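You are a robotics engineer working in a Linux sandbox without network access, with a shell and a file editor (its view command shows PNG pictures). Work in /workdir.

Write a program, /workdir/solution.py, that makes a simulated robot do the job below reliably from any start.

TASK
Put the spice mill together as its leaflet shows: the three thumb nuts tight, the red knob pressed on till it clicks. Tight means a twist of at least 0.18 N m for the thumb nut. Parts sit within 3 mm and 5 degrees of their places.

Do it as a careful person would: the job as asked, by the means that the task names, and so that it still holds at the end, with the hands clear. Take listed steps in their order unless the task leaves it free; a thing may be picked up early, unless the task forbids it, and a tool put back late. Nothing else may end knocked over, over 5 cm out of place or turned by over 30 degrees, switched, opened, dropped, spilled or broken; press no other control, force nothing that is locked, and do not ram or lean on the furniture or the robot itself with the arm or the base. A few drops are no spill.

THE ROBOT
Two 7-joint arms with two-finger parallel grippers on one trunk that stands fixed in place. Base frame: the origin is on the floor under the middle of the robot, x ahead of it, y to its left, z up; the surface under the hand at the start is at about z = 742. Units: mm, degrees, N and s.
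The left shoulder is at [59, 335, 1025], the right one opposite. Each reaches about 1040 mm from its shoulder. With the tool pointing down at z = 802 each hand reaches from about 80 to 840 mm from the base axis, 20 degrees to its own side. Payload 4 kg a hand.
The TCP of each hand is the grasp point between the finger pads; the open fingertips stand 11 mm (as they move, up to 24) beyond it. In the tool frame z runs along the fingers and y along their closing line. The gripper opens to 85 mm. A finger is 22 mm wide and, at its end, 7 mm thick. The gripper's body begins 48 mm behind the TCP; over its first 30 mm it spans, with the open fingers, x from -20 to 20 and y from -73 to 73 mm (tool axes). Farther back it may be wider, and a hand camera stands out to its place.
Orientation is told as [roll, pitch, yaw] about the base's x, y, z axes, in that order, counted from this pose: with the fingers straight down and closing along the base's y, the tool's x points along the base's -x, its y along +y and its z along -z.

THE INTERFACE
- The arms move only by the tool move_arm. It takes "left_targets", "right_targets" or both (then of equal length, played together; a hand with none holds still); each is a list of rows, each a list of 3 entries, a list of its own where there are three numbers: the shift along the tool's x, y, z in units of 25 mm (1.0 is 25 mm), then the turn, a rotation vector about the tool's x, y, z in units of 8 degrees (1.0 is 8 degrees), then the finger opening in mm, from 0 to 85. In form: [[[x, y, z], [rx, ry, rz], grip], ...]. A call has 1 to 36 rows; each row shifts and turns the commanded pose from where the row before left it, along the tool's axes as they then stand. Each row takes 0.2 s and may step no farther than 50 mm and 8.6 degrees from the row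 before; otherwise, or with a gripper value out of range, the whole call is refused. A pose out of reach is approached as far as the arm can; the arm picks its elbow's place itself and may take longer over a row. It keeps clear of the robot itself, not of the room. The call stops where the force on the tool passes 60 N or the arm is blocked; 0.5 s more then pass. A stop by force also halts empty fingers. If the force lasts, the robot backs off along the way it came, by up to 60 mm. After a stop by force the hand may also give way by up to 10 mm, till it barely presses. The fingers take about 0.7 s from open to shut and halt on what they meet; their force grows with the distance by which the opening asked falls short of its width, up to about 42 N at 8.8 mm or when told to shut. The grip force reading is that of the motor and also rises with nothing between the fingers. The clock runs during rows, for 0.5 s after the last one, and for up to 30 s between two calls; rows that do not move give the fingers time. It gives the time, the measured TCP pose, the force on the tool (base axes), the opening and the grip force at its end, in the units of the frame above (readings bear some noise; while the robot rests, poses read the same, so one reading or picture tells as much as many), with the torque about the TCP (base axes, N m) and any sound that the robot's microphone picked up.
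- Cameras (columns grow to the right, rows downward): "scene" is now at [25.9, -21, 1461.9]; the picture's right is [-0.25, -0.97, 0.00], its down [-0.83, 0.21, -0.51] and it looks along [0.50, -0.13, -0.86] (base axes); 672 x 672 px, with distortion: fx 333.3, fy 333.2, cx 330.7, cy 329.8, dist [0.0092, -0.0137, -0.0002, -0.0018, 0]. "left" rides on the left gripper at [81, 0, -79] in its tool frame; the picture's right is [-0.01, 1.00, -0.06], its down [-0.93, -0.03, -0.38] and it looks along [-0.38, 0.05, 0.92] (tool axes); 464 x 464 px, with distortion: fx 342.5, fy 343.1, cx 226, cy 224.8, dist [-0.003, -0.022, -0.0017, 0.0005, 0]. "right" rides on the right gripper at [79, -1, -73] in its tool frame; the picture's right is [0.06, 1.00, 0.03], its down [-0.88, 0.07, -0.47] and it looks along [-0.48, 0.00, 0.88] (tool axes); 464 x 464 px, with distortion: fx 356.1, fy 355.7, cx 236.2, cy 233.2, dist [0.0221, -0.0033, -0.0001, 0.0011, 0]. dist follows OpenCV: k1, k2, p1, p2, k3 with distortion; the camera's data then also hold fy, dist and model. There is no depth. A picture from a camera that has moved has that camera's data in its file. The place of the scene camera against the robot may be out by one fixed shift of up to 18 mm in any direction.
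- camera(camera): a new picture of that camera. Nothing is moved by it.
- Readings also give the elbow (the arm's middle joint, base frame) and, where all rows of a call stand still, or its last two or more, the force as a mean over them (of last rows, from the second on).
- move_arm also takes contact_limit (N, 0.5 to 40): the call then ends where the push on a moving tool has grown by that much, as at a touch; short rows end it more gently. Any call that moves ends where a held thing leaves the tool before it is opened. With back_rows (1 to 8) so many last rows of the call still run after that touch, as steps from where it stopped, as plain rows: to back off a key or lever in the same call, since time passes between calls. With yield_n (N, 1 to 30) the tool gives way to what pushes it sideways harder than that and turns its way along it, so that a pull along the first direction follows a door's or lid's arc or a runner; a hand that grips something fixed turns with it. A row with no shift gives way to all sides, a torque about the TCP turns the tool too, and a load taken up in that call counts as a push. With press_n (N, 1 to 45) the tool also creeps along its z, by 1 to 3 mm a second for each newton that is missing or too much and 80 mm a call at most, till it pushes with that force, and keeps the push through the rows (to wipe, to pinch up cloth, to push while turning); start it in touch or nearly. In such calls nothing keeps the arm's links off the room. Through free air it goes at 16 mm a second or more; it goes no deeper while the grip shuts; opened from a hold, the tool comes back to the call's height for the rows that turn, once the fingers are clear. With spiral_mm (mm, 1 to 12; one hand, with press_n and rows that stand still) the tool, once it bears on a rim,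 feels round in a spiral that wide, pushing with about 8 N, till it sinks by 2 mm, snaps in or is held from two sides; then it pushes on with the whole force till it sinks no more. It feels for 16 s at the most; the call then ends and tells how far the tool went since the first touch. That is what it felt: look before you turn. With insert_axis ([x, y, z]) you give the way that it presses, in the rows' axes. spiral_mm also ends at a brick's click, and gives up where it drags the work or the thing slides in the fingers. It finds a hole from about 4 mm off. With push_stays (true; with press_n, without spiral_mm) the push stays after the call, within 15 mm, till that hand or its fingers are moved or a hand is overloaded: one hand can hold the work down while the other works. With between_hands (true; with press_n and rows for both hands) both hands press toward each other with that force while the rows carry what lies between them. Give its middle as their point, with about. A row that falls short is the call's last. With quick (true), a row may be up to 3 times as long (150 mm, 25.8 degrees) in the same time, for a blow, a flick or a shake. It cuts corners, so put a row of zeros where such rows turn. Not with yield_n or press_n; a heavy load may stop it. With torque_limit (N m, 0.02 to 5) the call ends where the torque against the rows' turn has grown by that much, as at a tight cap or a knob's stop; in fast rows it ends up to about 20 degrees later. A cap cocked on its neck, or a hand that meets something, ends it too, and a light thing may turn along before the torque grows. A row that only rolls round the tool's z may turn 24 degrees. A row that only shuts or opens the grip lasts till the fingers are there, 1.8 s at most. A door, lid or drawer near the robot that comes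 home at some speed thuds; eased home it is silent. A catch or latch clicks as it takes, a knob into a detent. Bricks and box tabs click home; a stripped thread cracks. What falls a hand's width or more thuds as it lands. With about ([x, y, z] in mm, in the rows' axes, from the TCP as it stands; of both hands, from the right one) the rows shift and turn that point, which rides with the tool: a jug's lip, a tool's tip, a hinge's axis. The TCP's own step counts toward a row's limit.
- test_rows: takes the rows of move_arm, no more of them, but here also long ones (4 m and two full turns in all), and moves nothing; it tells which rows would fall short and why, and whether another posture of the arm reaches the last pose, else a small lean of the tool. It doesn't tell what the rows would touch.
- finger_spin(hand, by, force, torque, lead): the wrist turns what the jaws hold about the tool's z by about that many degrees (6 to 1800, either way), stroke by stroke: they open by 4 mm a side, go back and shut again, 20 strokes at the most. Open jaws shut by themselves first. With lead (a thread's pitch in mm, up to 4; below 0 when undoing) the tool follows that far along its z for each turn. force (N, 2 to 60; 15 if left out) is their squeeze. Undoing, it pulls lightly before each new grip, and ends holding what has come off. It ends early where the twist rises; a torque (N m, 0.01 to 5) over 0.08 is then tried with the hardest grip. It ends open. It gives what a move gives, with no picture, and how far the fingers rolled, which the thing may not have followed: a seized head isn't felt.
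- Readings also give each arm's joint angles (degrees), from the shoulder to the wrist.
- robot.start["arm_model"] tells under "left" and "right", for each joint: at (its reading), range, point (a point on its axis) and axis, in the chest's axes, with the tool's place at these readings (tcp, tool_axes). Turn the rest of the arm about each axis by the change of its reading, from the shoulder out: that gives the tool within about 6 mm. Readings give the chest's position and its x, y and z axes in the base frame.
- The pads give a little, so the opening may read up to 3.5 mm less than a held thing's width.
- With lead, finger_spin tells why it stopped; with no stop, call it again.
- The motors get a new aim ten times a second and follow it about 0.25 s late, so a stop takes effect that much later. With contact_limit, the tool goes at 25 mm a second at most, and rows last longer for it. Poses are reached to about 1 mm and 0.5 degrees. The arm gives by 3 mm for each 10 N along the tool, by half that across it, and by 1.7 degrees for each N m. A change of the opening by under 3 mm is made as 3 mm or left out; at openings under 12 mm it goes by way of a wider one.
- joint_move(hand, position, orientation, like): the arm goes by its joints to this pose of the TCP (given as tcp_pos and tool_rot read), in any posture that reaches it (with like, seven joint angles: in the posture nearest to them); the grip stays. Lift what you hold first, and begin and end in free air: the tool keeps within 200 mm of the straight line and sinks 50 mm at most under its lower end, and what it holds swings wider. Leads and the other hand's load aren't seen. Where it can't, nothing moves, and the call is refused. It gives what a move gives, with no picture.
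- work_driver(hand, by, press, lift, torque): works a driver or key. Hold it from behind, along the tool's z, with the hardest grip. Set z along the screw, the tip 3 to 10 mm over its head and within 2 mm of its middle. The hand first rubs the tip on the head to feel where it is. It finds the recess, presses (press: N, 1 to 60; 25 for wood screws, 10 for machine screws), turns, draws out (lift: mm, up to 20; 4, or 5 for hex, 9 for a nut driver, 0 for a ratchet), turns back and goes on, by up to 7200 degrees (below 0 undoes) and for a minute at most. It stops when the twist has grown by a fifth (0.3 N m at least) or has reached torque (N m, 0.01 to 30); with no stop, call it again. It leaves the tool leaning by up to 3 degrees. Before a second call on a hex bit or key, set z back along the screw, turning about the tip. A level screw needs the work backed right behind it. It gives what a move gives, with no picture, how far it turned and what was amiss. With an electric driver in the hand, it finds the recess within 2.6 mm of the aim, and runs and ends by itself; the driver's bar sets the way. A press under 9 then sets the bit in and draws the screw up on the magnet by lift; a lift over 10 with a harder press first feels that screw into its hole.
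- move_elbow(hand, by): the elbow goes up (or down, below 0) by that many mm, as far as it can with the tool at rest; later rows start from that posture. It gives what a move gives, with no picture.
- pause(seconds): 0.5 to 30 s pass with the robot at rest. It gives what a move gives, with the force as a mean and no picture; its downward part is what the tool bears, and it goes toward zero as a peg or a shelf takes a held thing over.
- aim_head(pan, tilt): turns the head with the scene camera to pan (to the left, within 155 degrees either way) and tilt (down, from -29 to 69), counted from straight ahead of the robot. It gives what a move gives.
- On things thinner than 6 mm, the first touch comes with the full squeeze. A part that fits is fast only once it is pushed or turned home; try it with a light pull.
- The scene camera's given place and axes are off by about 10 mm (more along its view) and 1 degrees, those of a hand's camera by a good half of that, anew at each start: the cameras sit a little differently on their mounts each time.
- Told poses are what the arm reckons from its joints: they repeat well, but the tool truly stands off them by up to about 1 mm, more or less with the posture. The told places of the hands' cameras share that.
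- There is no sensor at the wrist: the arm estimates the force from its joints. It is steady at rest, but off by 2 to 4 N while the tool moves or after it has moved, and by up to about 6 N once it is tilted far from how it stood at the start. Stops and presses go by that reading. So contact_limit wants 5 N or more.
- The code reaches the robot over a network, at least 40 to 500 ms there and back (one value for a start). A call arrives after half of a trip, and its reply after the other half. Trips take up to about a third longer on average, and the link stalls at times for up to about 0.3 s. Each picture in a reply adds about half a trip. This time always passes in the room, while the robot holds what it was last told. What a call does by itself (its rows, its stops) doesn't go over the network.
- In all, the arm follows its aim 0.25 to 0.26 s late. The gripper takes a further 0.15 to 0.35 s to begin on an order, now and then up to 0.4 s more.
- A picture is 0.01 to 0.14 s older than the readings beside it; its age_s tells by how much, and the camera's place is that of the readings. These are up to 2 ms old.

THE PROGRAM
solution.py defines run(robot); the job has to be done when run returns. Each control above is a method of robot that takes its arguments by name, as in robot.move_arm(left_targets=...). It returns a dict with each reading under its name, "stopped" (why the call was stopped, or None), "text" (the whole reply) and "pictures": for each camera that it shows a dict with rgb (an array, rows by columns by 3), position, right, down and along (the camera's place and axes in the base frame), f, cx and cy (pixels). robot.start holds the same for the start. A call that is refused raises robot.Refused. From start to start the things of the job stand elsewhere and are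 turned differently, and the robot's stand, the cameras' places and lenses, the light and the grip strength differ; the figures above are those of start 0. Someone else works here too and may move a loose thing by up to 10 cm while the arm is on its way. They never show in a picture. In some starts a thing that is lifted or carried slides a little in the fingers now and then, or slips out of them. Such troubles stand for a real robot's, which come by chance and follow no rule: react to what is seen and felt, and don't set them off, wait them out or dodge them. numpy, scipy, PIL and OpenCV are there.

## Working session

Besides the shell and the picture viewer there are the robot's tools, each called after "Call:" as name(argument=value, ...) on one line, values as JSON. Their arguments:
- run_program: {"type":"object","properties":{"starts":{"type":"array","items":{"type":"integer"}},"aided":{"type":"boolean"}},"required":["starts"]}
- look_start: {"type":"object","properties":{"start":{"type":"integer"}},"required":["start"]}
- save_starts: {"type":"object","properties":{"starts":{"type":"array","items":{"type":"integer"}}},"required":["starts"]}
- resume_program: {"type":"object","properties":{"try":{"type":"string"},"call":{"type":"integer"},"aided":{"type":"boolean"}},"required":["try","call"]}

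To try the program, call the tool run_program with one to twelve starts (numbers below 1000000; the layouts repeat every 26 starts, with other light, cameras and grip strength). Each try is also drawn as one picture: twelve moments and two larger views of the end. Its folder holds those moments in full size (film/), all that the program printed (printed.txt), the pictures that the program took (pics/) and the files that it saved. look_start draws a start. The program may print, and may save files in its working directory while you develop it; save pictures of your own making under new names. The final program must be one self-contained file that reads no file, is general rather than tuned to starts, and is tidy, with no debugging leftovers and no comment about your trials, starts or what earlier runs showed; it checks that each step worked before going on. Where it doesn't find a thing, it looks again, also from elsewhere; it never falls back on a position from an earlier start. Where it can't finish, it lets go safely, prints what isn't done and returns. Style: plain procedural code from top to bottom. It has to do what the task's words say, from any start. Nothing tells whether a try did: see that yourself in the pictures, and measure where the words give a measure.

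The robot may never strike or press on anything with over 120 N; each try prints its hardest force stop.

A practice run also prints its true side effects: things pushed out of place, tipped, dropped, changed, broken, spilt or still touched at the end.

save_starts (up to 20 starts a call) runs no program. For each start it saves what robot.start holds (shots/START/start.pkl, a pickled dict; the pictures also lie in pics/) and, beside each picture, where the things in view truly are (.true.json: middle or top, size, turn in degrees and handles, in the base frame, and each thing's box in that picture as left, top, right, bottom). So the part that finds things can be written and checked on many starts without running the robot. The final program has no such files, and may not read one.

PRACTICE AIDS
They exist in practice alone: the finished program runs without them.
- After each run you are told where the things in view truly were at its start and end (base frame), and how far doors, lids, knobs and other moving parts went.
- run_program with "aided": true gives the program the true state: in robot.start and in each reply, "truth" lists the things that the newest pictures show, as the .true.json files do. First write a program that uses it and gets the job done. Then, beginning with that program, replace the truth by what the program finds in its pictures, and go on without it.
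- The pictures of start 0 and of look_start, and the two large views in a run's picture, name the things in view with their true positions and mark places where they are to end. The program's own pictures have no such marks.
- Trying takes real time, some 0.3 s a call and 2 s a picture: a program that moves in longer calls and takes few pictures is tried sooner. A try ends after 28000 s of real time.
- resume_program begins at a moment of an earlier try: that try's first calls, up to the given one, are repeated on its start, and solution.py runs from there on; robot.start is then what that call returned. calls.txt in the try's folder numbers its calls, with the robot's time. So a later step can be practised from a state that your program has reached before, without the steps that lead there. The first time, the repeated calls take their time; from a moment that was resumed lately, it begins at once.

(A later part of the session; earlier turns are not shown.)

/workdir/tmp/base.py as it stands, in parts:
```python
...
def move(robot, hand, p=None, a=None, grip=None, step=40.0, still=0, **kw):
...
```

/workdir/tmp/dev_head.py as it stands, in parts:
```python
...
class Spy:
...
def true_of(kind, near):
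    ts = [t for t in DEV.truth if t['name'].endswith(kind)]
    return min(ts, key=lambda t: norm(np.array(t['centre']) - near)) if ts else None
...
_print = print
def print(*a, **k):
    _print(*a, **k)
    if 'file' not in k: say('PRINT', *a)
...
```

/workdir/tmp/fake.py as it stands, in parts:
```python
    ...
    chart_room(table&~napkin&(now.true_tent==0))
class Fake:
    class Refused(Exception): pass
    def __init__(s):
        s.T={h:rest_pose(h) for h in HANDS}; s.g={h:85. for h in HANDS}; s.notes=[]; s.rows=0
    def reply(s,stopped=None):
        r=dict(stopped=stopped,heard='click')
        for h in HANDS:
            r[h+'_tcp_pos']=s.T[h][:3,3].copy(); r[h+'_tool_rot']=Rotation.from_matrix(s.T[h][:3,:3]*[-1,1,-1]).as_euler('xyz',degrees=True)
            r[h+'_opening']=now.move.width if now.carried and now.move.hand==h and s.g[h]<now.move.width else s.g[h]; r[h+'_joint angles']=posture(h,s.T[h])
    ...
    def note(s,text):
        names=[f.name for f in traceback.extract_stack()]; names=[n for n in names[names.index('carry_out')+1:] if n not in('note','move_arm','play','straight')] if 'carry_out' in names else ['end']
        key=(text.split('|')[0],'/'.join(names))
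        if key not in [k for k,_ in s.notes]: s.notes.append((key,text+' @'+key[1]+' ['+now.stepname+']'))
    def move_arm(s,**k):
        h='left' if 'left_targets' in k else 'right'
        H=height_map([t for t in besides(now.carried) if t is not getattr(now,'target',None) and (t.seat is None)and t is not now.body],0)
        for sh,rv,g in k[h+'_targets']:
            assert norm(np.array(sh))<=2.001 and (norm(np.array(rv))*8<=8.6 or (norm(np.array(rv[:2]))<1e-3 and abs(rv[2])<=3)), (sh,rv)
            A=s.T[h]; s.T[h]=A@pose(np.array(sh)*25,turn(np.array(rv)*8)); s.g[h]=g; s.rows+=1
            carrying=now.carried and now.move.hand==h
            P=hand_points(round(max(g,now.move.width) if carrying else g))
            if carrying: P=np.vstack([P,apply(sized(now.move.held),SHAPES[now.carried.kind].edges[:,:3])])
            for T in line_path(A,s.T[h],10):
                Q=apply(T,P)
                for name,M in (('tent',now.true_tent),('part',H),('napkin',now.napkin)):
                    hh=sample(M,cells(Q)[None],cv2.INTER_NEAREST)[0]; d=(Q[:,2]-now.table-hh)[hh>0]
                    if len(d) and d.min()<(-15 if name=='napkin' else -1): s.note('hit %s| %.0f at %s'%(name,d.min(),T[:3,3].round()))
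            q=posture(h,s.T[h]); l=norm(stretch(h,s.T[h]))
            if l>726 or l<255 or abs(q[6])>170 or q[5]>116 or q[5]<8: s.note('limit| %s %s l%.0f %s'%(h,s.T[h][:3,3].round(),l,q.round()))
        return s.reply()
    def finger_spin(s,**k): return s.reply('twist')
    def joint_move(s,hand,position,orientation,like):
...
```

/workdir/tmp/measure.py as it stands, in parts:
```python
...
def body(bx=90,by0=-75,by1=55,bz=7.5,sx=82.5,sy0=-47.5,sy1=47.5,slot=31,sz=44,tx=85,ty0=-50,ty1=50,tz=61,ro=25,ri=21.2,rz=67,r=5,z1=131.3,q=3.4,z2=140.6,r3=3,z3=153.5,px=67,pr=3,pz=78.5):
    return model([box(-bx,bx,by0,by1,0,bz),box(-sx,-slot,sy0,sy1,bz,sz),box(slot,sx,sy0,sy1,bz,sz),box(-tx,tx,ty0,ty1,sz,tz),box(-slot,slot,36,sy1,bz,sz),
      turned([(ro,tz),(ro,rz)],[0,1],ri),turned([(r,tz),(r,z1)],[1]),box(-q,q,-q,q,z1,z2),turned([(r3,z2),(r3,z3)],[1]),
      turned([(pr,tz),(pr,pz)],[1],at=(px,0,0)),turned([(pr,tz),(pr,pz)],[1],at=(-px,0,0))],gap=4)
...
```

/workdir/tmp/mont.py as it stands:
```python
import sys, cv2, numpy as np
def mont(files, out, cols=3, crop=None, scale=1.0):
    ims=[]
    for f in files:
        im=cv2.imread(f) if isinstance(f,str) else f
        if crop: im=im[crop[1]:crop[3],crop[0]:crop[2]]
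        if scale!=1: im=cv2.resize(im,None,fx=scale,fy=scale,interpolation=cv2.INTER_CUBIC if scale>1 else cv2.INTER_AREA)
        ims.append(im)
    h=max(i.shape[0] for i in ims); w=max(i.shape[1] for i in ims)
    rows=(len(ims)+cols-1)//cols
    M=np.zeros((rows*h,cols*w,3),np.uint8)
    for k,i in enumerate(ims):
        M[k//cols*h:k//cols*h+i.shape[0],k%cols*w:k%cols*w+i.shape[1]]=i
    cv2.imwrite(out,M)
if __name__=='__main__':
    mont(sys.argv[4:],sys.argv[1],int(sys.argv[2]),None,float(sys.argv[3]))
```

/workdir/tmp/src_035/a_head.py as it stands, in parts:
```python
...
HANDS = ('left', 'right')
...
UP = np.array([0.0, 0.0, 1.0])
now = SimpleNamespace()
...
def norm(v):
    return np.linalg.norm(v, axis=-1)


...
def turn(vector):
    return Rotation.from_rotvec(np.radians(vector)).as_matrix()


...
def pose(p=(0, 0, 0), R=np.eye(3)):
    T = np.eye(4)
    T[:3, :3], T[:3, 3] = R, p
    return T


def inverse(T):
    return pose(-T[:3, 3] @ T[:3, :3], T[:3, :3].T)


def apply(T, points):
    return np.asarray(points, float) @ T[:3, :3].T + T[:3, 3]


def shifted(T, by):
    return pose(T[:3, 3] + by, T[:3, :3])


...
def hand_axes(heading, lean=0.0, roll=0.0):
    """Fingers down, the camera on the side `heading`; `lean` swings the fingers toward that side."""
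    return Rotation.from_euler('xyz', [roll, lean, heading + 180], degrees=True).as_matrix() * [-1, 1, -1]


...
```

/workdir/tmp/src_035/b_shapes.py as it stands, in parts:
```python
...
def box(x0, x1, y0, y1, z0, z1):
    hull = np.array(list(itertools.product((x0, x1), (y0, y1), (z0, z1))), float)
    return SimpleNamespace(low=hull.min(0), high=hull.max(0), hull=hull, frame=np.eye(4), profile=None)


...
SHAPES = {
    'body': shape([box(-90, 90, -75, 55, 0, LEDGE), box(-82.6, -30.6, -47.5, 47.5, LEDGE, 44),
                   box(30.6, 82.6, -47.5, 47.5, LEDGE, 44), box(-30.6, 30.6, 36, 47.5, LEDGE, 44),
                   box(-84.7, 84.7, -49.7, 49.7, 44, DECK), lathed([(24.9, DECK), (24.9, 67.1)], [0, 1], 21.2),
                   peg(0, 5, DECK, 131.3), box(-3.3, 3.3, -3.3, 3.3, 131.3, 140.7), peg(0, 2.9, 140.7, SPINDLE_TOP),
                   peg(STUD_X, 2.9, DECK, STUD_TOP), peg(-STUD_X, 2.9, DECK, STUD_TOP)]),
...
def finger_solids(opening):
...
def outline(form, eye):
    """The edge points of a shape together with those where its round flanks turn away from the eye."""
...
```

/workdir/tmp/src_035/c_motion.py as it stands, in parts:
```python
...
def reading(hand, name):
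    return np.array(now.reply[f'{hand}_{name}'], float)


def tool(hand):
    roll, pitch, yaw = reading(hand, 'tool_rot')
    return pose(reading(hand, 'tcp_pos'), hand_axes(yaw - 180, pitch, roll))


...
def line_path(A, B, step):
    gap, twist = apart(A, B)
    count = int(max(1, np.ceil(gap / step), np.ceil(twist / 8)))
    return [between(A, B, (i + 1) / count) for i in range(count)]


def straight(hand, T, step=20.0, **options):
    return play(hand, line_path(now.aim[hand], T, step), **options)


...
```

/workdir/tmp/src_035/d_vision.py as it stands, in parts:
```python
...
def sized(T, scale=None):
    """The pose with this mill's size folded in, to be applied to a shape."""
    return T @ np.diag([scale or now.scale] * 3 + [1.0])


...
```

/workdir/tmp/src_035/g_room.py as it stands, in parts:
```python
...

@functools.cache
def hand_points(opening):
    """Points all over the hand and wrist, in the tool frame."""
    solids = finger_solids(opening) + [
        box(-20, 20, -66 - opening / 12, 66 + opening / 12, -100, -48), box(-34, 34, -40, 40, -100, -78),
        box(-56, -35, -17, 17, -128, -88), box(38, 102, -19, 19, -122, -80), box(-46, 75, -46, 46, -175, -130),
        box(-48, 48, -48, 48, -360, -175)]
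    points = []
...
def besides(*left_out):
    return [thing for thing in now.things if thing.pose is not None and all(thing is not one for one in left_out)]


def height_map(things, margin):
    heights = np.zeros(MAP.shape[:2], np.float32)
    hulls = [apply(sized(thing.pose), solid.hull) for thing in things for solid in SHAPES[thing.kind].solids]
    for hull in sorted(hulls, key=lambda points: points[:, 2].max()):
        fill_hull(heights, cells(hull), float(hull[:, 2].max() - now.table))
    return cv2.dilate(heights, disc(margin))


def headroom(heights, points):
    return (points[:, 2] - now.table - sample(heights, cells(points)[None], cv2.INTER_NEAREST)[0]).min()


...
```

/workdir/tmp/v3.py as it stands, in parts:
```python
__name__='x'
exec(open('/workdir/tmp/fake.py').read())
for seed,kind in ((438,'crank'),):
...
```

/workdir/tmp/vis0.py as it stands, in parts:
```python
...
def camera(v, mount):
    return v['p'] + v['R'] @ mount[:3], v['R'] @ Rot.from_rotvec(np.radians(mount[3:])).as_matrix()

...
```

```bash
cd /workdir; cat tmp/calls.py; cat tmp/dev_head.py; cat tmp/mk.sh; sed -n 70,130p runs/036_start20/calls.txt | cut -c1-260; ls runs/036_start20/pics/*.png | wc -l
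```

```text
import sys,glob,os,json
run=sys.argv[1]; a,b=map(int,sys.argv[2:4])
pics=sorted((f for f in glob.glob(run+'/pics/*.png') if '/000_' not in f),key=lambda f:int(os.path.basename(f).split('_')[0]))
i=0; on=False; t0=0
for l in open(run+'/calls.txt'):
    n,t,_,name=l.split()[:4]; s=''
    if name=='camera':
        k=int(os.path.basename(pics[i]).split('_')[0]); s=os.path.basename(pics[i])+' '+str(json.load(open(pics[i][:-3]+'json'))['position']); i+=1
        if k>=a: on=True
        if k>b: break
    if on: print(n,name,'%.1f'%(float(t)-t0),s)
    t0=float(t)

import time, pickle, os, traceback
np.set_printoptions(precision=2, suppress=True, linewidth=200, legacy='1.25')
DEV = SimpleNamespace(calls=0, log=[], n=0)
LOG = open('log.txt', 'a'); JOINTS = open('joints.txt', 'a')
def held_truth(T):
    th = getattr(now, 'carried', None)
    t = true_of(th.kind if th else 'nut', T[:3, 3])
    if t is None or (not th and norm(np.array(t['centre']) - T[:3, 3]) > 40): return ''
    return '%s %s tilt %s yaw %s' % (t['name'].split()[-1], np.round(apply(inverse(T), t['centre']), 1), t.get('tilt'), t['yaw'])
class Spy:
    def __init__(self, robot):
        self._r = robot; self.start = robot.start; self.Refused = robot.Refused
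    def __getattr__(self, name):
        def call(**kw):
            r = getattr(self._r, name)(**kw); DEV.calls += 1; DEV.truth = r.get('truth') or []
            if name != 'camera':
                h = kw.get('hand') or ('left' if 'left_targets' in kw else 'right')
                T = pose(r[h + '_tcp_pos'], hand_axes(r[h + '_tool_rot'][2] - 180, r[h + '_tool_rot'][1], r[h + '_tool_rot'][0]))
                print(DEV.calls, name, h[0], np.round(r[h + '_tcp_pos']).astype(int), np.round(r[h + '_tool_rot']).astype(int), np.round(r[h + '_joint angles']).astype(int),
                      'off', np.round(r[h + '_joint angles'] - posture(h, T)).astype(int), int(norm(stretch(h, T))), 'open', r[h + '_opening'], r[h + '_grip_force'], 'F', r[h + '_force'], held_truth(T), file=JOINTS, flush=True)
                extra = {k: v for k, v in kw.items() if not k.endswith('_targets')}
                lines = [l for l in r['text'].split('\n') if l.strip() and not l.startswith(('time', 'left_', 'right_', 'chest', 'head', 'left joints', 'right joints'))]
                if r.get('stopped') or lines or name != 'move_arm':
                    h = kw.get('hand') or ('left' if 'left_targets' in kw else 'right')
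                    say('   >', name, extra, ' | '.join(lines).replace("the force on the tool changed by as much as was asked; the commanded pose now lies on the row's line, as far along as the tool got", 'touch')[:420], r.get(h + '_force'))
            return r
        return call
def say(*a):
    a = [round(float(x), 2) if isinstance(x, (float, np.floating)) else np.round(x) if isinstance(x, tuple) and all(isinstance(y, float) for y in x) else x for x in a]
    print('%4d %4.0f' % (DEV.calls, now.reply.get('time', 0)), *a, flush=True, file=LOG)
def draw(view, seens, N=None, gamma=.7):
    im = (255 * (view.rgb[:, :, ::-1] / 255.).clip(0, 1) ** gamma).astype(np.uint8)
    P = np.vstack([s.pixels for s in seens])
    if N is None or not len(P): M = np.array([[1., 0, 0], [0, 1, 0]]); N = 232
    else:
        lo, hi = P.min(0), P.max(0); c = (lo + hi) / 2; r = (hi - lo).max() * .6 + 8
        M = np.array([[N / r, 0, N - c[0] * N / r], [0, N / r, N - c[1] * N / r]])
    im = cv2.warpAffine(im, M, (2 * N, 2 * N), flags=cv2.INTER_CUBIC)
    for s, col in zip(seens, [(255, 255, 0), (0, 255, 0), (255, 0, 255), (0, 0, 255)] * 9):
        for q in s.pixels @ M[:, :2].T + M[:, 2]: cv2.circle(im, (int(round(q[0])), int(round(q[1]))), 1, col, -1)
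    return im
_refine = refine
def checkpoint(name):
    d = {k: v for k, v in vars(now).items() if k not in ('robot', 'reply')}
    pickle.dump((DEV.calls, d), open('cp_%s.pkl' % name, 'wb')); say('checkpoint', name)
def restore(robot, path):
    DEV.calls, d = pickle.load(open(path, 'rb')); vars(now).update(d); now.robot, now.reply = robot, robot.start

_make_view = make_view
def make_view(hand, picture, opening):
    v = _make_view(hand, picture, opening); v.call = DEV.calls; return v
FITS = open('fits.pkl', 'ab')
def refine(kind, T, views, others, *a, **k):
    import sys
    score, F = _refine(kind, T, views, others, *a, **k)
    f = sys._getframe(1); names = []
    while f is not None: names.append(f.f_code.co_name); f = f.f_back
    who = names[1] if names[0] == 'home_in' else names[0]
    if 'search' not in names and views:
        DEV.n += 1
        say('  fit', DEV.n, who, kind, '%.2f' % score, middle(kind, F) - middle(kind, T), turn_vector(F[:3, :3] @ T[:3, :3].T), true_off(kind, F))
        cv2.imwrite('f%03d_%s_%s.jpg' % (DEV.n, who, kind), draw(views[-1], [sight(views[-1], kind, F, others)], None if kind == 'body' else 160))
        pickle.dump(dict(n=DEV.n, who=who, kind=kind, T=T, F=F, views=[(v.call, v.opening) for v in views], others=[(o.kind, o.pose) for o in others], truth=DEV.truth), FITS); FITS.flush()
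    return score, F
DEV.truth = []
def true_of(kind, near):
    ts = [t for t in DEV.truth if t['name'].endswith(kind)]
    return min(ts, key=lambda t: norm(np.array(t['centre']) - near)) if ts else None
def true_off(kind, F):
    t = true_of(kind, middle(kind, F))
    return '' if t is None else 'true %s tilt %s' % (np.round(np.array(t['centre']) - middle(kind, F), 1), t.get('tilt'))
_print = print
def print(*a, **k):
    _print(*a, **k)
    if 'file' not in k: say('PRINT', *a)
_carry_out = carry_out
def carry_out(step, *arguments):
    try:
        _carry_out(step, *arguments)
    except GiveUp: raise
    except Exception:
        say(traceback.format_exc()); raise GiveUp('bug')
    DEV.step = getattr(DEV, 'step', 0) + 1
    checkpoint('%02d' % DEV.step); say('DONE', step.__name__, *arguments[:1])
def report():
    b = true_of('body', np.zeros(3))
    if b is None: return
    s = sum(b['size']) / 464; R = turn(b['yaw'] * UP); o = np.array(b['centre']) - s * R @ (0, -10, 77)
    for t in DEV.truth:
        if t['name'].split()[-1] in SHAPES and t is not b:
            say('END', t['name'], np.round((np.array(t['centre']) - o) @ R / s, 1), wrap(t['yaw'] - b['yaw']), t['tilt'])
#!/bin/sh
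cd /workdir && cat src/*.py tmp/dev_head.py tmp/$1.py > solution.py && python3 -m py_compile solution.py && echo ok
70 127.6 s move_arm
71 128.8 s move_elbow
72 128.9 s camera
73 134.9 s move_arm
74 136.2 s aim_head
75 136.3 s camera
76 166.2 s move_arm
77 166.3 s camera
78 167.8 s move_arm
79 170.7 s move_arm
80 170.8 s camera
81 174.1 s move_arm
82 175.3 s move_arm
83 177.1 s move_arm
84 177.2 s camera
85 180.4 s move_arm
86 180.7 s camera
87 184.0 s move_arm
88 185.1 s move_arm
89 186.7 s move_arm
90 191.8 s move_arm
91 193.3 s move_elbow
92 193.3 s camera
93 194.6 s move_arm
94 197.4 s move_arm
95 197.5 s camera
96 200.6 s move_arm
97 201.4 s move_arm
98 202.8 s move_arm
99 204.5 s move_arm
100 204.6 s camera
101 211.0 s move_arm
102 211.0 s camera
103 214.3 s move_arm
104 214.4 s camera
105 216.5 s move_arm
106 217.7 s move_arm
107 220.8 s move_arm
108 222.4 s move_arm
109 224.4 s move_arm
110 230.8 s move_arm
111 230.8 s camera
112 234.2 s move_arm
113 235.7 s move_arm
114 237.3 s move_arm
115 238.3 s move_arm
116 240.7 s move_arm
117 242.9 s move_arm
118 242.9 s camera
119 244.4 s move_arm
120 247.4 s move_arm
121 247.5 s camera
122 250.6 s move_arm
123 251.4 s move_arm
124 252.8 s move_arm
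125 254.6 s move_arm
126 254.6 s camera
127 261.0 s move_arm
128 261.1 s camera
129 264.3 s move_arm
130 264.4 s camera
77
```

View /workdir/runs/036_start20/film.png

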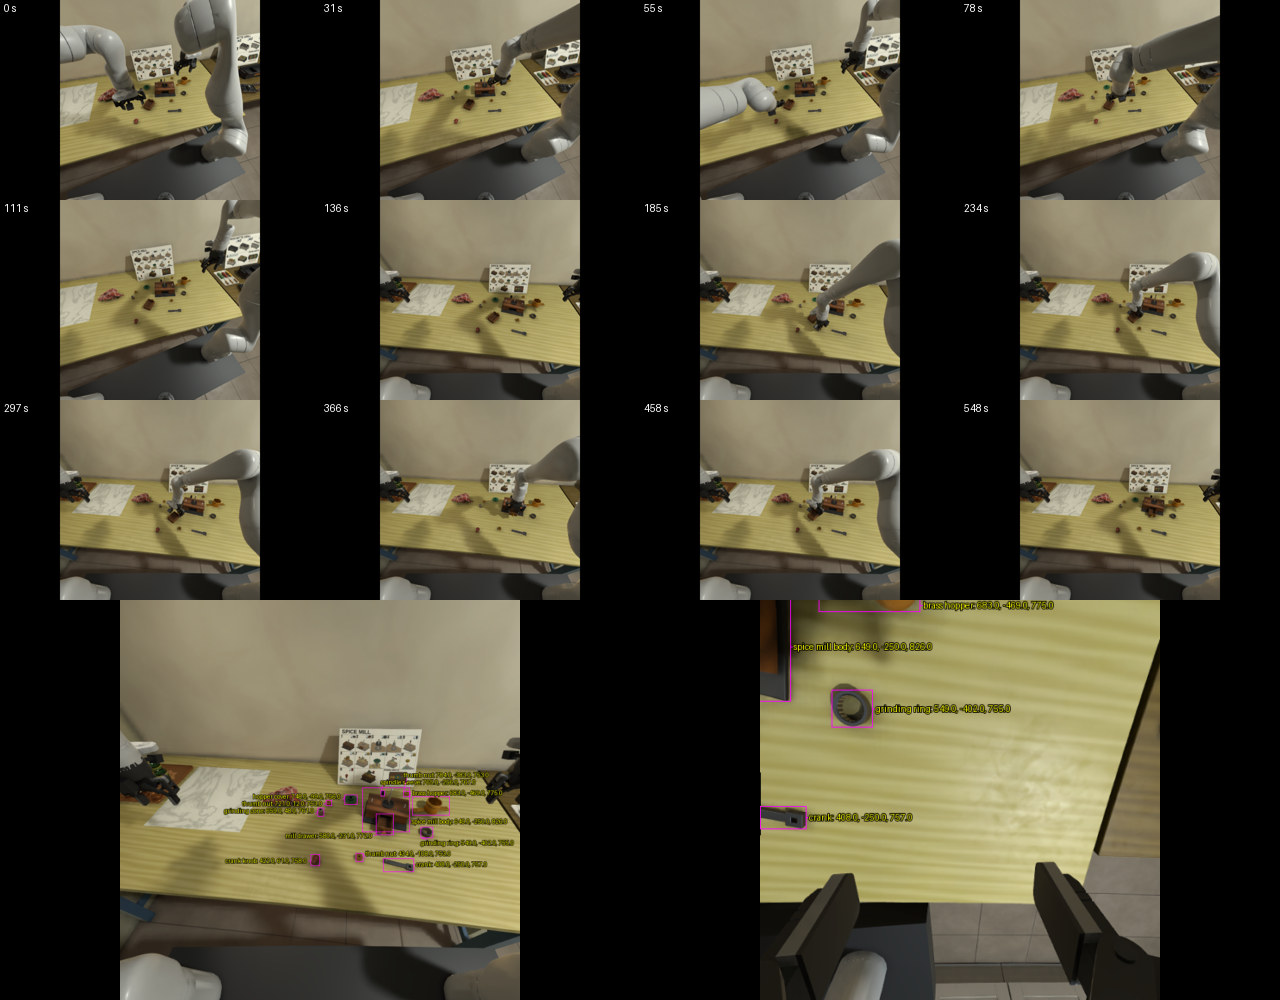

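```bash
cd /workdir; cat tmp/full.py; cat tmp/exp5.py; cat > tmp/exp6.py <<'EOF'


def run(robot):
    robot=Spy(robot)
    now.robot, now.reply, now.carried = robot, robot.start, None
    now.aim = {hand: tool(hand) for hand in HANDS}
    now.grip = {'left':85.,'right':47.}
    _print(robot.start['text'])
    def show():
        robot.camera(camera='right')
        b=true_of('body',np.zeros(3)); d=true_of('drawer',np.zeros(3))
        s = sum(b['size']) / 464; R = turn(b['yaw'] * UP); o = np.array(b['centre']) - s * R @ (0, -10, 77)
        _print('body',b['centre'],b['yaw'],round(s,3),'drawer',(np.array(d['centre'])-o)@R/s,d['yaw'],d.get('tilt'),d.get('foot_top_z'),'tcp',(tool('right')[:3,3]-o)@R/s, reading('right','tool_rot'),'F',reading('right','force')@R, reading('right','torque')@R, reading('right','joint angles'))
        return R
    R=show()
    for i in range(8):
        straight('right',shifted(now.aim['right'],2*R[:,1]),1,rest=2); show()
EOF
sh tmp/mk.sh exp6
```

```text
_run = run
def run(robot):
    _run(Spy(robot))
    now.robot.camera(camera='scene'); report()
    try:
        now.grip['right'] = 85.0
        travel('right', pose((600, -60, now.table + 330), hand_axes(180, -40)), step=40)
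        cv2.imwrite('leaflet.png', now.robot.camera(camera='right')['pictures']['right']['rgb'][::-1, ::-1, ::-1])
    except Exception as e: say('leaflet', e)

def run(robot):
    restore(Spy(robot), '/workdir/runs/029_start37/cp_18.pkl')
    for x in (0, STUD_X, -STUD_X):
        hand, at, _ = over_nut(x)
        straddle(hand, at)
        play(hand, [], rest=3)
        zero = reading(hand, 'torque')[2]
        play(hand, [0], rest=3)
        out = []
        for angle in list(range(1, 12, 1)) + list(range(10, -25, -1)):
            play(hand, [rolled(at, angle)], rest=2)
            t = true_of('nut', tool(hand)[:3, 3])
            out.append('%d:%.2f(%s)' % (angle, reading(hand, 'torque')[2] - zero, t and int(t['yaw'])))
        print(x, 'zero', zero, 'grip', reading(hand, 'grip_force'), ' '.join(out))
        set_grip(hand, 36); straight(hand, at); lift(hand)
ok
```

Call:
resume_program(try="036_start20", call=108, aided=true)

```text
start 20: the program ran to its end; ended at 236 s after 17 calls; force stops 0; side effects: mill body is still touched; mill drawer is still touched; picture: runs/037_start20/film.png
truly, at the start (base frame, mm): spice mill body middle [641.0, -249.0, 826.0], turned -106.0 degrees; mill drawer middle [537.0, -75.0, 764.0], turned 45.0 degrees; grinding ring middle [549.0, -402.0, 755.0], turned 86.0 degrees; grinding cone middle [659.0, 48.0, 761.0], turned -105.0 degrees; brass hopper middle [683.0, -469.0, 775.0], turned 94.0 degrees; spindle sleeve middle [765.0, -256.0, 767.0], turned -86.0 degrees; hopper cover middle [748.0, -99.0, 756.0], turned 161.0 degrees; crank middle [408.0, -250.0, 757.0], turned 74.0 degrees; thumb nut middle [721.0, 12.0, 753.0], turned 165.0 degrees; thumb nut middle [510.0, -264.0, 753.0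], turned -7.0 degrees; thumb nut middle [784.0, -383.0, 753.0], turned 75.0 degrees; crank knob middle [422.0, 61.0, 758.0], turned 155.0 degrees
truly, at the end (base frame, mm): spice mill body middle [653.0, -252.0, 826.0], turned -106.0 degrees; mill drawer middle [587.0, -232.0, 774.0], turned -106.0 degrees; grinding ring middle [549.0, -402.0, 755.0], turned 86.0 degrees; grinding cone middle [659.0, 48.0, 761.0], turned -105.0 degrees; brass hopper middle [683.0, -469.0, 775.0], turned 94.0 degrees; spindle sleeve middle [765.0, -256.0, 767.0], turned -86.0 degrees; hopper cover middle [748.0, -99.0, 756.0], turned 161.0 degrees; crank middle [408.0, -250.0, 757.0], turned 74.0 degrees; thumb nut middle [721.0, 12.0, 753.0], turned 165.0 degrees; thumb nut middle [434.0, -108.0, 753.0], turned 25.0 degrees; thumb nut middle [784.0, -383.0, 753.0], turned 75.0 degrees; crank knob middle [422.0, 61.0, 758.0], turned 155.0 degrees; spice mill leaflet middle [943.0, -241.0, 872.0], turned -94.0 degrees
ght_joint angles: [24.5, 45.2, 20.4, 93.7, -20.5, 44.7, -10.6]
right_elbow: [334.9, -211.1, 1320.0]
right joints allow a turn about the tool's z of: [200.0, -250.0]
chest position: [-0.1, -0.0, 1024.8]
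chest axes: [[1.0, 0.0, 0.0], [0.0, 1.0, 0.0], [0.0, 0.0, 1.0]]
head pan, tilt: [-0.1, 45.1]
stopped in row 5 (right hand): the force on the tool changed by as much as was asked; the commanded pose now lies on the row's line, as far along as the tool got
body [642.0, -249.0, 826.0] -106.0 1.05 drawer [  0.07 -79.36  25.55] -106.0 0 [754.0, 790.0] tcp [  0.04 -95.53  38.6 ] [  0.    0.1 164.4] F [-1.29 -1.31  0.2 ] [ 0.04 -0.46 -0.01] [ 24.5  45.2  20.4  93.7 -20.5  44.7 -10.6]
body [642.0, -249.0, 826.0] -106.0 1.05 drawer [ -0.2  -78.45  25.55] -106.0 1 [754.0, 791.0] tcp [  0.13 -94.81  38.51] [  0.1   0.5 164.4] F [-2.3  -3.57 -1.7 ] [ 0.16 -0.53 -0.09] [ 24.7  45.1  20.5  94.  -20.4  44.2 -10.6]
body [642.0, -249.0, 826.0] -106.0 1.05 drawer [ -0.2  -78.45  25.55] -106.0 1 [753.0, 791.0] tcp [ -0.12 -94.28  37.94] [  0.1   0.9 164.4] F [-1.79 -6.44 -1.9 ] [ 0.43 -0.52 -0.06] [ 24.8  45.1  20.5  94.2 -20.4  43.7 -10.7]
body [643.0, -249.0, 826.0] -106.0 1.05 drawer [ -0.46 -77.53  25.55] -106.0 1 [753.0, 792.0] tcp [ -0.39 -93.67  38.51] [  0.    1.2 164.4] F [-1.81 -7.49 -1.1 ] [ 0.78 -0.38 -0.07] [ 24.8  45.   20.5  94.2 -20.4  43.4 -10.7]
body [644.0, -249.0, 826.0] -106.0 1.05 drawer [ -0.07 -75.44  26.5 ] -106.0 1 [755.0, 792.0] tcp [  0.04 -92.06  39.65] [  0.    1.4 164.4] F [-1.55 -6.58  1.7 ] [ 0.72 -0.27 -0.05] [ 24.7  45.   20.6  93.9 -20.4  43.4 -10.7]
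body [645.0, -250.0, 827.0] -106.0 1.05 drawer [ -0.33 -74.52  25.55] -106.0 1 [754.0, 792.0] tcp [ -0.5  -91.22  38.51] [  0.    1.8 164.4] F [-1.01 -8.82  0.5 ] [ 1.03 -0.21 -0.06] [ 24.7  45.1  20.7  93.9 -20.3  43.1 -10.7]
body [648.0, -250.0, 826.0] -106.0 1.05 drawer [ -0.07 -75.44  26.5 ] -106.0 1 [755.0, 792.0] tcp [ -0.01 -91.87  39.65] [  0.    1.7 164.4] F [-2.3  -7.21  1.2 ] [ 0.96 -0.38  0.07] [ 24.5  45.3  20.7  93.3 -20.3  43.5 -10.6]
body [648.0, -250.0, 827.0] -106.0 1.05 drawer [  0.58 -74.26  25.55] -106.0 1 [755.0, 792.0] tcp [ -0.11 -90.51  38.6 ] [ -0.1   2.  164.4] F [-3.32 -8.03  1.1 ] [ 0.87 -0.75 -0.02] [ 24.6  45.3  20.7  93.4 -20.3  43.1 -10.6]
body [653.0, -252.0, 826.0] -106.0 1.05 drawer [ -0.98 -75.7   27.46] -106.0 0 [755.0, 792.0] tcp [ -0.71 -91.88  40.03] [  0.    1.5 164.4] F [-2.85 -3.84  1.8 ] [ 0.61 -0.36 -0.01] [ 24.1  45.8  20.7  92.1 -20.2  44.4 -10.6]
```

```bash
cd /workdir; python3 - <<'EOF'
import re
s=open('tmp/fake.py').read()
s=s.replace("""            for T in line_path(A,s.T[h],10):
                Q=apply(T,P)
""","""            for T in line_path(A,s.T[h],10):
                Q=apply(T,P)
                if now.carried is not now.body and now.body.pose is not None and norm(T[:2,3]-now.body.pose[:2,3])<420:
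                    L=apply(inverse(T),MILL)
                    for i,b in enumerate(exact_solids(max(g,now.move.width) if carrying else g)):
                        if i in (0,1,4,5) and ('nut' in now.stepname or 'squar' in now.stepname or g<1 or getattr(now,'target',None) is now.body): continue
                        d=np.minimum(L-b.low,b.high-L).min(1).max()
                        if d>0: s.note('hit mill %d| %.1f at %s'%(i,d,apply(inverse(now.body.pose),T[:3,3]).round()))
""")
s=s.replace("""        for sh,rv,g in k[h+'_targets']:
""","""        MILL=np.vstack([apply(sized(t.pose),outline(SHAPES[t.kind],np.array(e))[:,:3]) for t in besides(now.carried) if t is now.body or t.seat is not None for e in ((900.,0,100),(0,900.,100))]+[np.zeros((1,3))])
        for sh,rv,g in k[h+'_targets']:
""")
s=s.replace("class Fake:","""@functools.cache
def exact_solids(opening):
    return finger_solids(opening) + [
        box(-20, 20, -66 - opening / 12, 66 + opening / 12, -100, -48), box(-34, 34, -40, 40, -100, -78),
        box(-56, -35, -17, 17, -128, -88), box(38, 102, -19, 19, -122, -80), box(-46, 75, -46, 46, -175, -130),
        box(-48, 48, -48, 48, -360, -175)]
class Fake:""")
open('tmp/fake.py','w').write(s)
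EOF
cat > tmp/v4.py <<'EOF'
exec(open('/workdir/tmp/lib.py').read())
now.table=742
now.things=[SimpleNamespace(kind='body',pose=pose((651,-252,742),turn(-106*UP)),seat=None)]
print(len(hand_points(60)))
for now.scale in np.arange(.93,1.08,.02):
    T=now.things[0].pose@pose(np.array((0,-79,38.6))*now.scale,hand_axes(90))
    print(round(now.scale,2),[round(headroom(height_map(besides(),m),apply(T,hand_points(68)))) for m in (2,8)])
EOF
python3 tmp/v4.py; (timeout 500 python3 tmp/fake.py $(seq 500 520) > tmp/f1.txt &  timeout 500 python3 tmp/fake.py $(seq 521 541) > tmp/f2.txt; wait); cat tmp/f1.txt tmp/f2.txt | grep -v limit | cut -c1-150 | grep -B1 "hit\|FAIL\|BUG"; cat tmp/f1.txt tmp/f2.txt | grep -c " ok "
```

```text
2126
0.93 [-15, -27]
0.95 [-8, -29]
0.97 [-10, -31]
0.99 [-12, -34]
1.01 [-14, -36]
1.03 [15, -38]
1.05 [16, -41]
1.07 [16, -43]
500 ok 14 dra dra rin con sle hop nut nut cov cov cra nut kno kno rows 2588 18s 
     hit mill 2| 2.0 at [  5.  -5. 115.] @make_room/slide_body/grasp/set_grip [making room for the work] 
     hit mill 6| 2.0 at [  5.  -5. 115.] @make_room/slide_body/grasp/set_grip [making room for the work] 
     hit mill 11| 1.4 at [ -0. -84.  40.] @shut_drawer/start_drawer/ease [putting the drawer in] 
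     hit mill 11| 3.8 at [ -0. -82.  40.] @shut_drawer/start_drawer/let_go/let_go/set_grip [putting the drawer in] 
     hit mill 11| 3.4 at [ -0. -82.  49.] @shut_drawer/start_drawer/let_go/let_go/lift [putting the drawer in] 
     hit mill 2| 0.6 at [  0. -69.  47.] @shut_drawer/ease [putting the drawer in] 
     hit mill 6| 0.6 at [  0. -69.  47.] @shut_drawer/ease [putting the drawer in]
--
503 ok 13 dra rin con sle hop nut nut cov cra nut kno kno kno rows 2529 22s 
     hit mill 2| 2.1 at [  6.   4. 113.] @make_room/slide_body/grasp/set_grip [making room for the work] 
     hit mill 3| 0.0 at [  6.   4. 113.] @make_room/slide_body/grasp/set_grip [making room for the work] 
     hit mill 6| 3.4 at [  6.   4. 113.] @make_room/slide_body/grasp/set_grip [making room for the work] 
     hit mill 2| 0.6 at [  0. -68.  46.] @shut_drawer/ease [putting the drawer in] 
     hit mill 6| 0.6 at [  0. -68.  46.] @shut_drawer/ease [putting the drawer in] 
504 ok 14 dra rin con sle hop nut nut nut cov cra nut nut kno kno rows 2542 20s 
     hit mill 2| 2.7 at [ -5.   5. 107.] @make_room/slide_body/grasp/set_grip [making room for the work] 
     hit mill 6| 2.7 at [ -5.   5. 107.] @make_room/slide_body/grasp/set_grip [making room for the work] 
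     hit mill 11| 0.2 at [  0. -86.  38.] @shut_drawer/start_drawer/ease [putting the drawer in] 
     hit mill 11| 7.2 at [  0. -76.  38.] @shut_drawer/start_drawer/let_go/let_go/set_grip [putting the drawer in]
505 ok 14 dra dra rin con sle hop nut nut cov cra nut62 nut kno kno rows 2566 20s 
     hit mill 2| 2.2 at [ -5.   5. 119.] @make_room/slide_body/grasp/set_grip [making room for the work] 
     hit mill 6| 2.2 at [ -5.   5. 119.] @make_room/slide_body/grasp/set_grip [making room for the work] 
     hit mill 2| 0.1 at [  0. -71.  48.] @shut_drawer/ease [putting the drawer in] 
     hit mill 6| 0.1 at [  0. -71.  48.] @shut_drawer/ease [putting the drawer in]
506 ok 14 dra dra rin con sle hop nut nut nut cov cra nut kno kno rows 2695 19s 
     hit mill 2| 2.2 at [ -2.   7. 111.] @make_room/slide_body/grasp/set_grip [making room for the work] 
     hit mill 6| 3.4 at [ -2.   7. 111.] @make_room/slide_body/grasp/set_grip [making room for the work] 
     hit mill 2| 0.0 at [ -0. -67.  46.] @shut_drawer/ease [putting the drawer in] 
     hit mill 6| 0.0 at [ -0. -67.  46.] @shut_drawer/ease [putting the drawer in]
--
508 ok 15 dra dra rin con sle hop nut nut cov cov cra nut45 nut kno kno rows 2550 22s 
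     hit mill 2| 0.2 at [ -0. -71.  48.] @shut_drawer/ease [putting the drawer in] 
     hit mill 6| 0.2 at [ -0. -71.  48.] @shut_drawer/ease [putting the drawer in]
509 ok 13 dra dra rin con sle hop nut nut cov cra nut kno kno rows 2382 19s 
     hit mill 2| 0.4 at [  0. -67.  46.] @shut_drawer/ease [putting the drawer in] 
     hit mill 6| 0.4 at [  0. -67.  46.] @shut_drawer/ease [putting the drawer in]
510 ok 12 dra rin con sle hop nut nut cov cra nut kno kno rows 2277 17s 
     hit mill 11| 0.5 at [   0. -107.   40.] @shut_drawer/start_drawer/ease [putting the drawer in] 
     hit mill 11| 19.0 at [  0. -80.  40.] @shut_drawer/start_drawer/let_go/let_go/set_grip [putting the drawer in] 
     hit mill 11| 19.0 at [  0. -80.  49.] @shut_drawer/start_drawer/let_go/let_go/lift [putting the drawer in] 
     hit mill 2| 0.6 at [ -0. -69.  47.] @shut_drawer/ease [putting the drawer in] 
     hit mill 6| 0.6 at [ -0. -69.  47.] @shut_drawer/ease [putting the drawer in]
511 ok 14 cra dra dra rin con sle hop nut nut cov cra nut kno kno rows 2655 27s 
     hit mill 2| 3.8 at [ -2.  -7. 120.] @make_room/slide_body/grasp/set_grip [making room for the work] 
     hit mill 6| 2.2 at [ -2.  -7. 120.] @make_room/slide_body/grasp/set_grip [making room for the work] 
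     hit mill 7| 0.3 at [ -2.  -7. 120.] @make_room/slide_body/grasp/set_grip [making room for the work]
--
513 ok 16 dra rin con sle hop nut nut nut cov cra cra nut nut kno kno kno rows 2902 25s 
     hit mill 2| 2.4 at [  5.  -5. 112.] @make_room/slide_body/grasp/set_grip [making room for the work] 
     hit mill 6| 2.4 at [  5.  -5. 112.] @make_room/slide_body/grasp/set_grip [making room for the work]
514 ok 14 dra rin con sle hop nut nut cov cra nut nut kno kno kno rows 2752 23s 
     hit mill 2| 3.0 at [ -6.   4. 116.] @make_room/slide_body/grasp/set_grip [making room for the work] 
     hit mill 6| 1.6 at [ -6.   4. 116.] @make_room/slide_body/grasp/set_grip [making room for the work] 
     hit mill 7| 0.3 at [ -6.   4. 116.] @make_room/slide_body/grasp/set_grip [making room for the work] 
     hit mill 2| 0.4 at [  0. -70.  47.] @shut_drawer/ease [putting the drawer in] 
     hit mill 6| 0.4 at [  0. -70.  47.] @shut_drawer/ease [putting the drawer in]
515 ok 17 dra45 dra rin con sle hop nut nut nut cov cov cra nut nut kno kno kno rows 2982 43s 
     hit mill 2| 3.6 at [  7.  -2. 116.] @make_room/slide_body/grasp/set_grip [making room for the work] 
     hit mill 6| 2.2 at [  7.  -2. 116.] @make_room/slide_body/grasp/set_grip [making room for the work] 
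     hit mill 2| 0.4 at [ -0. -70.  47.] @shut_drawer/ease [putting the drawer in] 
     hit mill 6| 0.4 at [ -0. -70.  47.] @shut_drawer/ease [putting the drawer in]
516 FAIL fitting the crank: no hand can get at the crank 8 dra rin con sle hop nut nut cov rows 1327 15s
517 ok 13 rin dra rin con sle hop nut nut cov cra nut kno kno rows 2543 19s 
     hit mill 2| 2.9 at [ -7.  -0. 118.] @make_room/slide_body/grasp/set_grip [making room for the work] 
     hit mill 6| 2.9 at [ -7.  -0. 118.] @make_room/slide_body/grasp/set_grip [making room for the work] 
     hit mill 2| 0.3 at [ -0. -71.  47.] @shut_drawer/ease [putting the drawer in] 
     hit mill 6| 0.3 at [ -0. -71.  47.] @shut_drawer/ease [putting the drawer in]
--
521 ok 16 kno dra rin con sle hop nut nut nut nut cov cra nut nut kno kno rows 2718 21s 
     hit mill 2| 2.4 at [ -5.  -5. 118.] @make_room/slide_body/grasp/set_grip [making room for the work] 
     hit mill 6| 2.4 at [ -5.  -5. 118.] @make_room/slide_body/grasp/set_grip [making room for the work] 
     hit mill 2| 0.2 at [  0. -71.  47.] @shut_drawer/ease [putting the drawer in] 
     hit mill 6| 0.2 at [  0. -71.  47.] @shut_drawer/ease [putting the drawer in]
--
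523 ok 13 nut dra rin con sle hop nut nut cov cra nut kno kno rows 2335 18s 
     hit mill 11| 0.1 at [ -0. -86.  38.] @shut_drawer/start_drawer/ease [putting the drawer in] 
     hit mill 11| 7.1 at [ -0. -76.  38.] @shut_drawer/start_drawer/let_go/let_go/set_grip [putting the drawer in]
--
525 ok 13 dra dra rin con sle hop nut nut cov cra nut kno kno rows 2403 17s 
     hit mill 2| 2.0 at [  7.   2. 117.] @make_room/slide_body/grasp/set_grip [making room for the work] 
     hit mill 6| 3.7 at [  7.   2. 117.] @make_room/slide_body/grasp/set_grip [making room for the work] 
     hit mill 2| 0.3 at [  0. -71.  47.] @shut_drawer/ease [putting the drawer in] 
     hit mill 6| 0.3 at [  0. -71.  47.] @shut_drawer/ease [putting the drawer in]
--
527 ok 13 dra rin con sle hop nut nut cov cra cra nut kno kno rows 2495 20s 
     hit mill 2| 2.3 at [  2.  -7. 114.] @make_room/slide_body/grasp/set_grip [making room for the work] 
     hit mill 3| 0.2 at [  2.  -7. 114.] @make_room/slide_body/grasp/set_grip [making room for the work] 
     hit mill 6| 3.5 at [  2.  -7. 114.] @make_room/slide_body/grasp/set_grip [making room for the work] 
     hit mill 2| 0.7 at [ -0. -69.  47.] @shut_drawer/ease [putting the drawer in] 
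     hit mill 6| 0.7 at [ -0. -69.  47.] @shut_drawer/ease [putting the drawer in]
528 ok 13 nut dra rin con sle hop nut nut cov cra nut kno kno rows 2340 18s 
     hit mill 2| 0.1 at [ -0. -72.  48.] @shut_drawer/ease [putting the drawer in] 
     hit mill 6| 0.1 at [ -0. -72.  48.] @shut_drawer/ease [putting the drawer in]
529 FAIL screwing the first nut on: the nut cannot be held the way it has to go on 11 dra rin con sle hop nut nut nut nut nut nut rows 1227 67s 
     hit mill 2| 2.1 at [  2.  -7. 109.] @make_room/slide_body/grasp/set_grip [making room for the work] 
     hit mill 3| 0.0 at [  2.  -7. 109.] @make_room/slide_body/grasp/set_grip [making room for the work] 
     hit mill 6| 3.3 at [  2.  -7. 109.] @make_room/slide_body/grasp/set_grip [making room for the work]
530 ok 12 dra rin con sle hop nut nut cov cra nut kno kno rows 2403 20s 
     hit mill 2| 2.9 at [  0.   7. 116.] @make_room/slide_body/grasp/set_grip [making room for the work] 
     hit mill 6| 2.9 at [  0.   7. 116.] @make_room/slide_body/grasp/set_grip [making room for the work] 
     hit mill 2| 0.5 at [  0. -70.  47.] @shut_drawer/ease [putting the drawer in] 
     hit mill 6| 0.5 at [  0. -70.  47.] @shut_drawer/ease [putting the drawer in]
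531 ok 12 dra rin con sle hop nut nut cov cra nut kno kno rows 2429 20s 
     hit mill 2| 3.7 at [ -2.  -7. 119.] @make_room/slide_body/grasp/set_grip [making room for the work] 
     hit mill 6| 1.9 at [ -2.  -7. 119.] @make_room/slide_body/grasp/set_grip [making room for the work] 
     hit mill 7| 0.1 at [ -2.  -7. 119.] @make_room/slide_body/grasp/set_grip [making room for the work] 
     hit mill 2| 0.2 at [ -0. -71.  48.] @shut_drawer/ease [putting the drawer in] 
     hit mill 6| 0.2 at [ -0. -71.  48.] @shut_drawer/ease [putting the drawer in]
--
533 ok 16 cov dra dra rin con sle hop nut nut cov cra cra nut nut kno kno rows 2733 23s 
     hit mill 2| 0.6 at [ -0. -69.  47.] @shut_drawer/ease [putting the drawer in] 
     hit mill 6| 0.6 at [ -0. -69.  47.] @shut_drawer/ease [putting the drawer in]
534 ok 15 con dra rin con sle hop nut nut cov cra nut nut kno kno kno rows 2640 24s 
     hit mill 2| 0.7 at [ -0. -68.  46.] @shut_drawer/ease [putting the drawer in] 
     hit mill 6| 0.7 at [ -0. -68.  46.] @shut_drawer/ease [putting the drawer in]
--
537 ok 13 dra rin con sle hop nut nut cov cra nut nut kno kno rows 2305 18s 
     hit mill 2| 0.3 at [  0. -67.  46.] @shut_drawer/ease [putting the drawer in] 
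     hit mill 6| 0.3 at [  0. -67.  46.] @shut_drawer/ease [putting the drawer in]
538 ok 12 dra rin con sle hop nut nut cov cra nut kno kno rows 2496 18s 
     hit mill 2| 1.8 at [ -6.  -4. 114.] @make_room/slide_body/grasp/set_grip [making room for the work] 
     hit mill 3| 0.6 at [ -6.  -4. 114.] @make_room/slide_body/grasp/set_grip [making room for the work] 
     hit mill 6| 3.2 at [ -6.  -4. 114.] @make_room/slide_body/grasp/set_grip [making room for the work]
539 ok 16 dra rin con sle hop nut nut nut cov cra cra nut45 nut kno kno kno rows 2604 27s 
     hit mill 11| 1.9 at [   0. -105.   39.] @shut_drawer/start_drawer/ease [putting the drawer in] 
     hit mill 11| 19.0 at [  0. -74.  39.] @shut_drawer/start_drawer/let_go/let_go/set_grip [putting the drawer in] 
     hit mill 11| 15.6 at [  0. -74.  48.] @shut_drawer/start_drawer/let_go/let_go/lift [putting the drawer in]
540 ok 14 dra rin con sle hop nut nut cov45 cov cra cra nut kno kno rows 2358 18s 
     hit mill 11| 1.7 at [  0. -84.  39.] @shut_drawer/start_drawer/ease [putting the drawer in] 
     hit mill 11| 6.1 at [  0. -79.  39.] @shut_drawer/start_drawer/let_go/let_go/set_grip [putting the drawer in] 
     hit mill 11| 2.5 at [  0. -79.  48.] @shut_drawer/start_drawer/let_go/let_go/lift [putting the drawer in]
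541 ok 14 cra dra rin con sle hop nut nut cov cra nut nut kno kno rows 2494 19s 
     hit mill 2| 0.3 at [  0. -71.  47.] @shut_drawer/ease [putting the drawer in] 
     hit mill 6| 0.3 at [  0. -71.  47.] @shut_drawer/ease [putting the drawer in]
40
```

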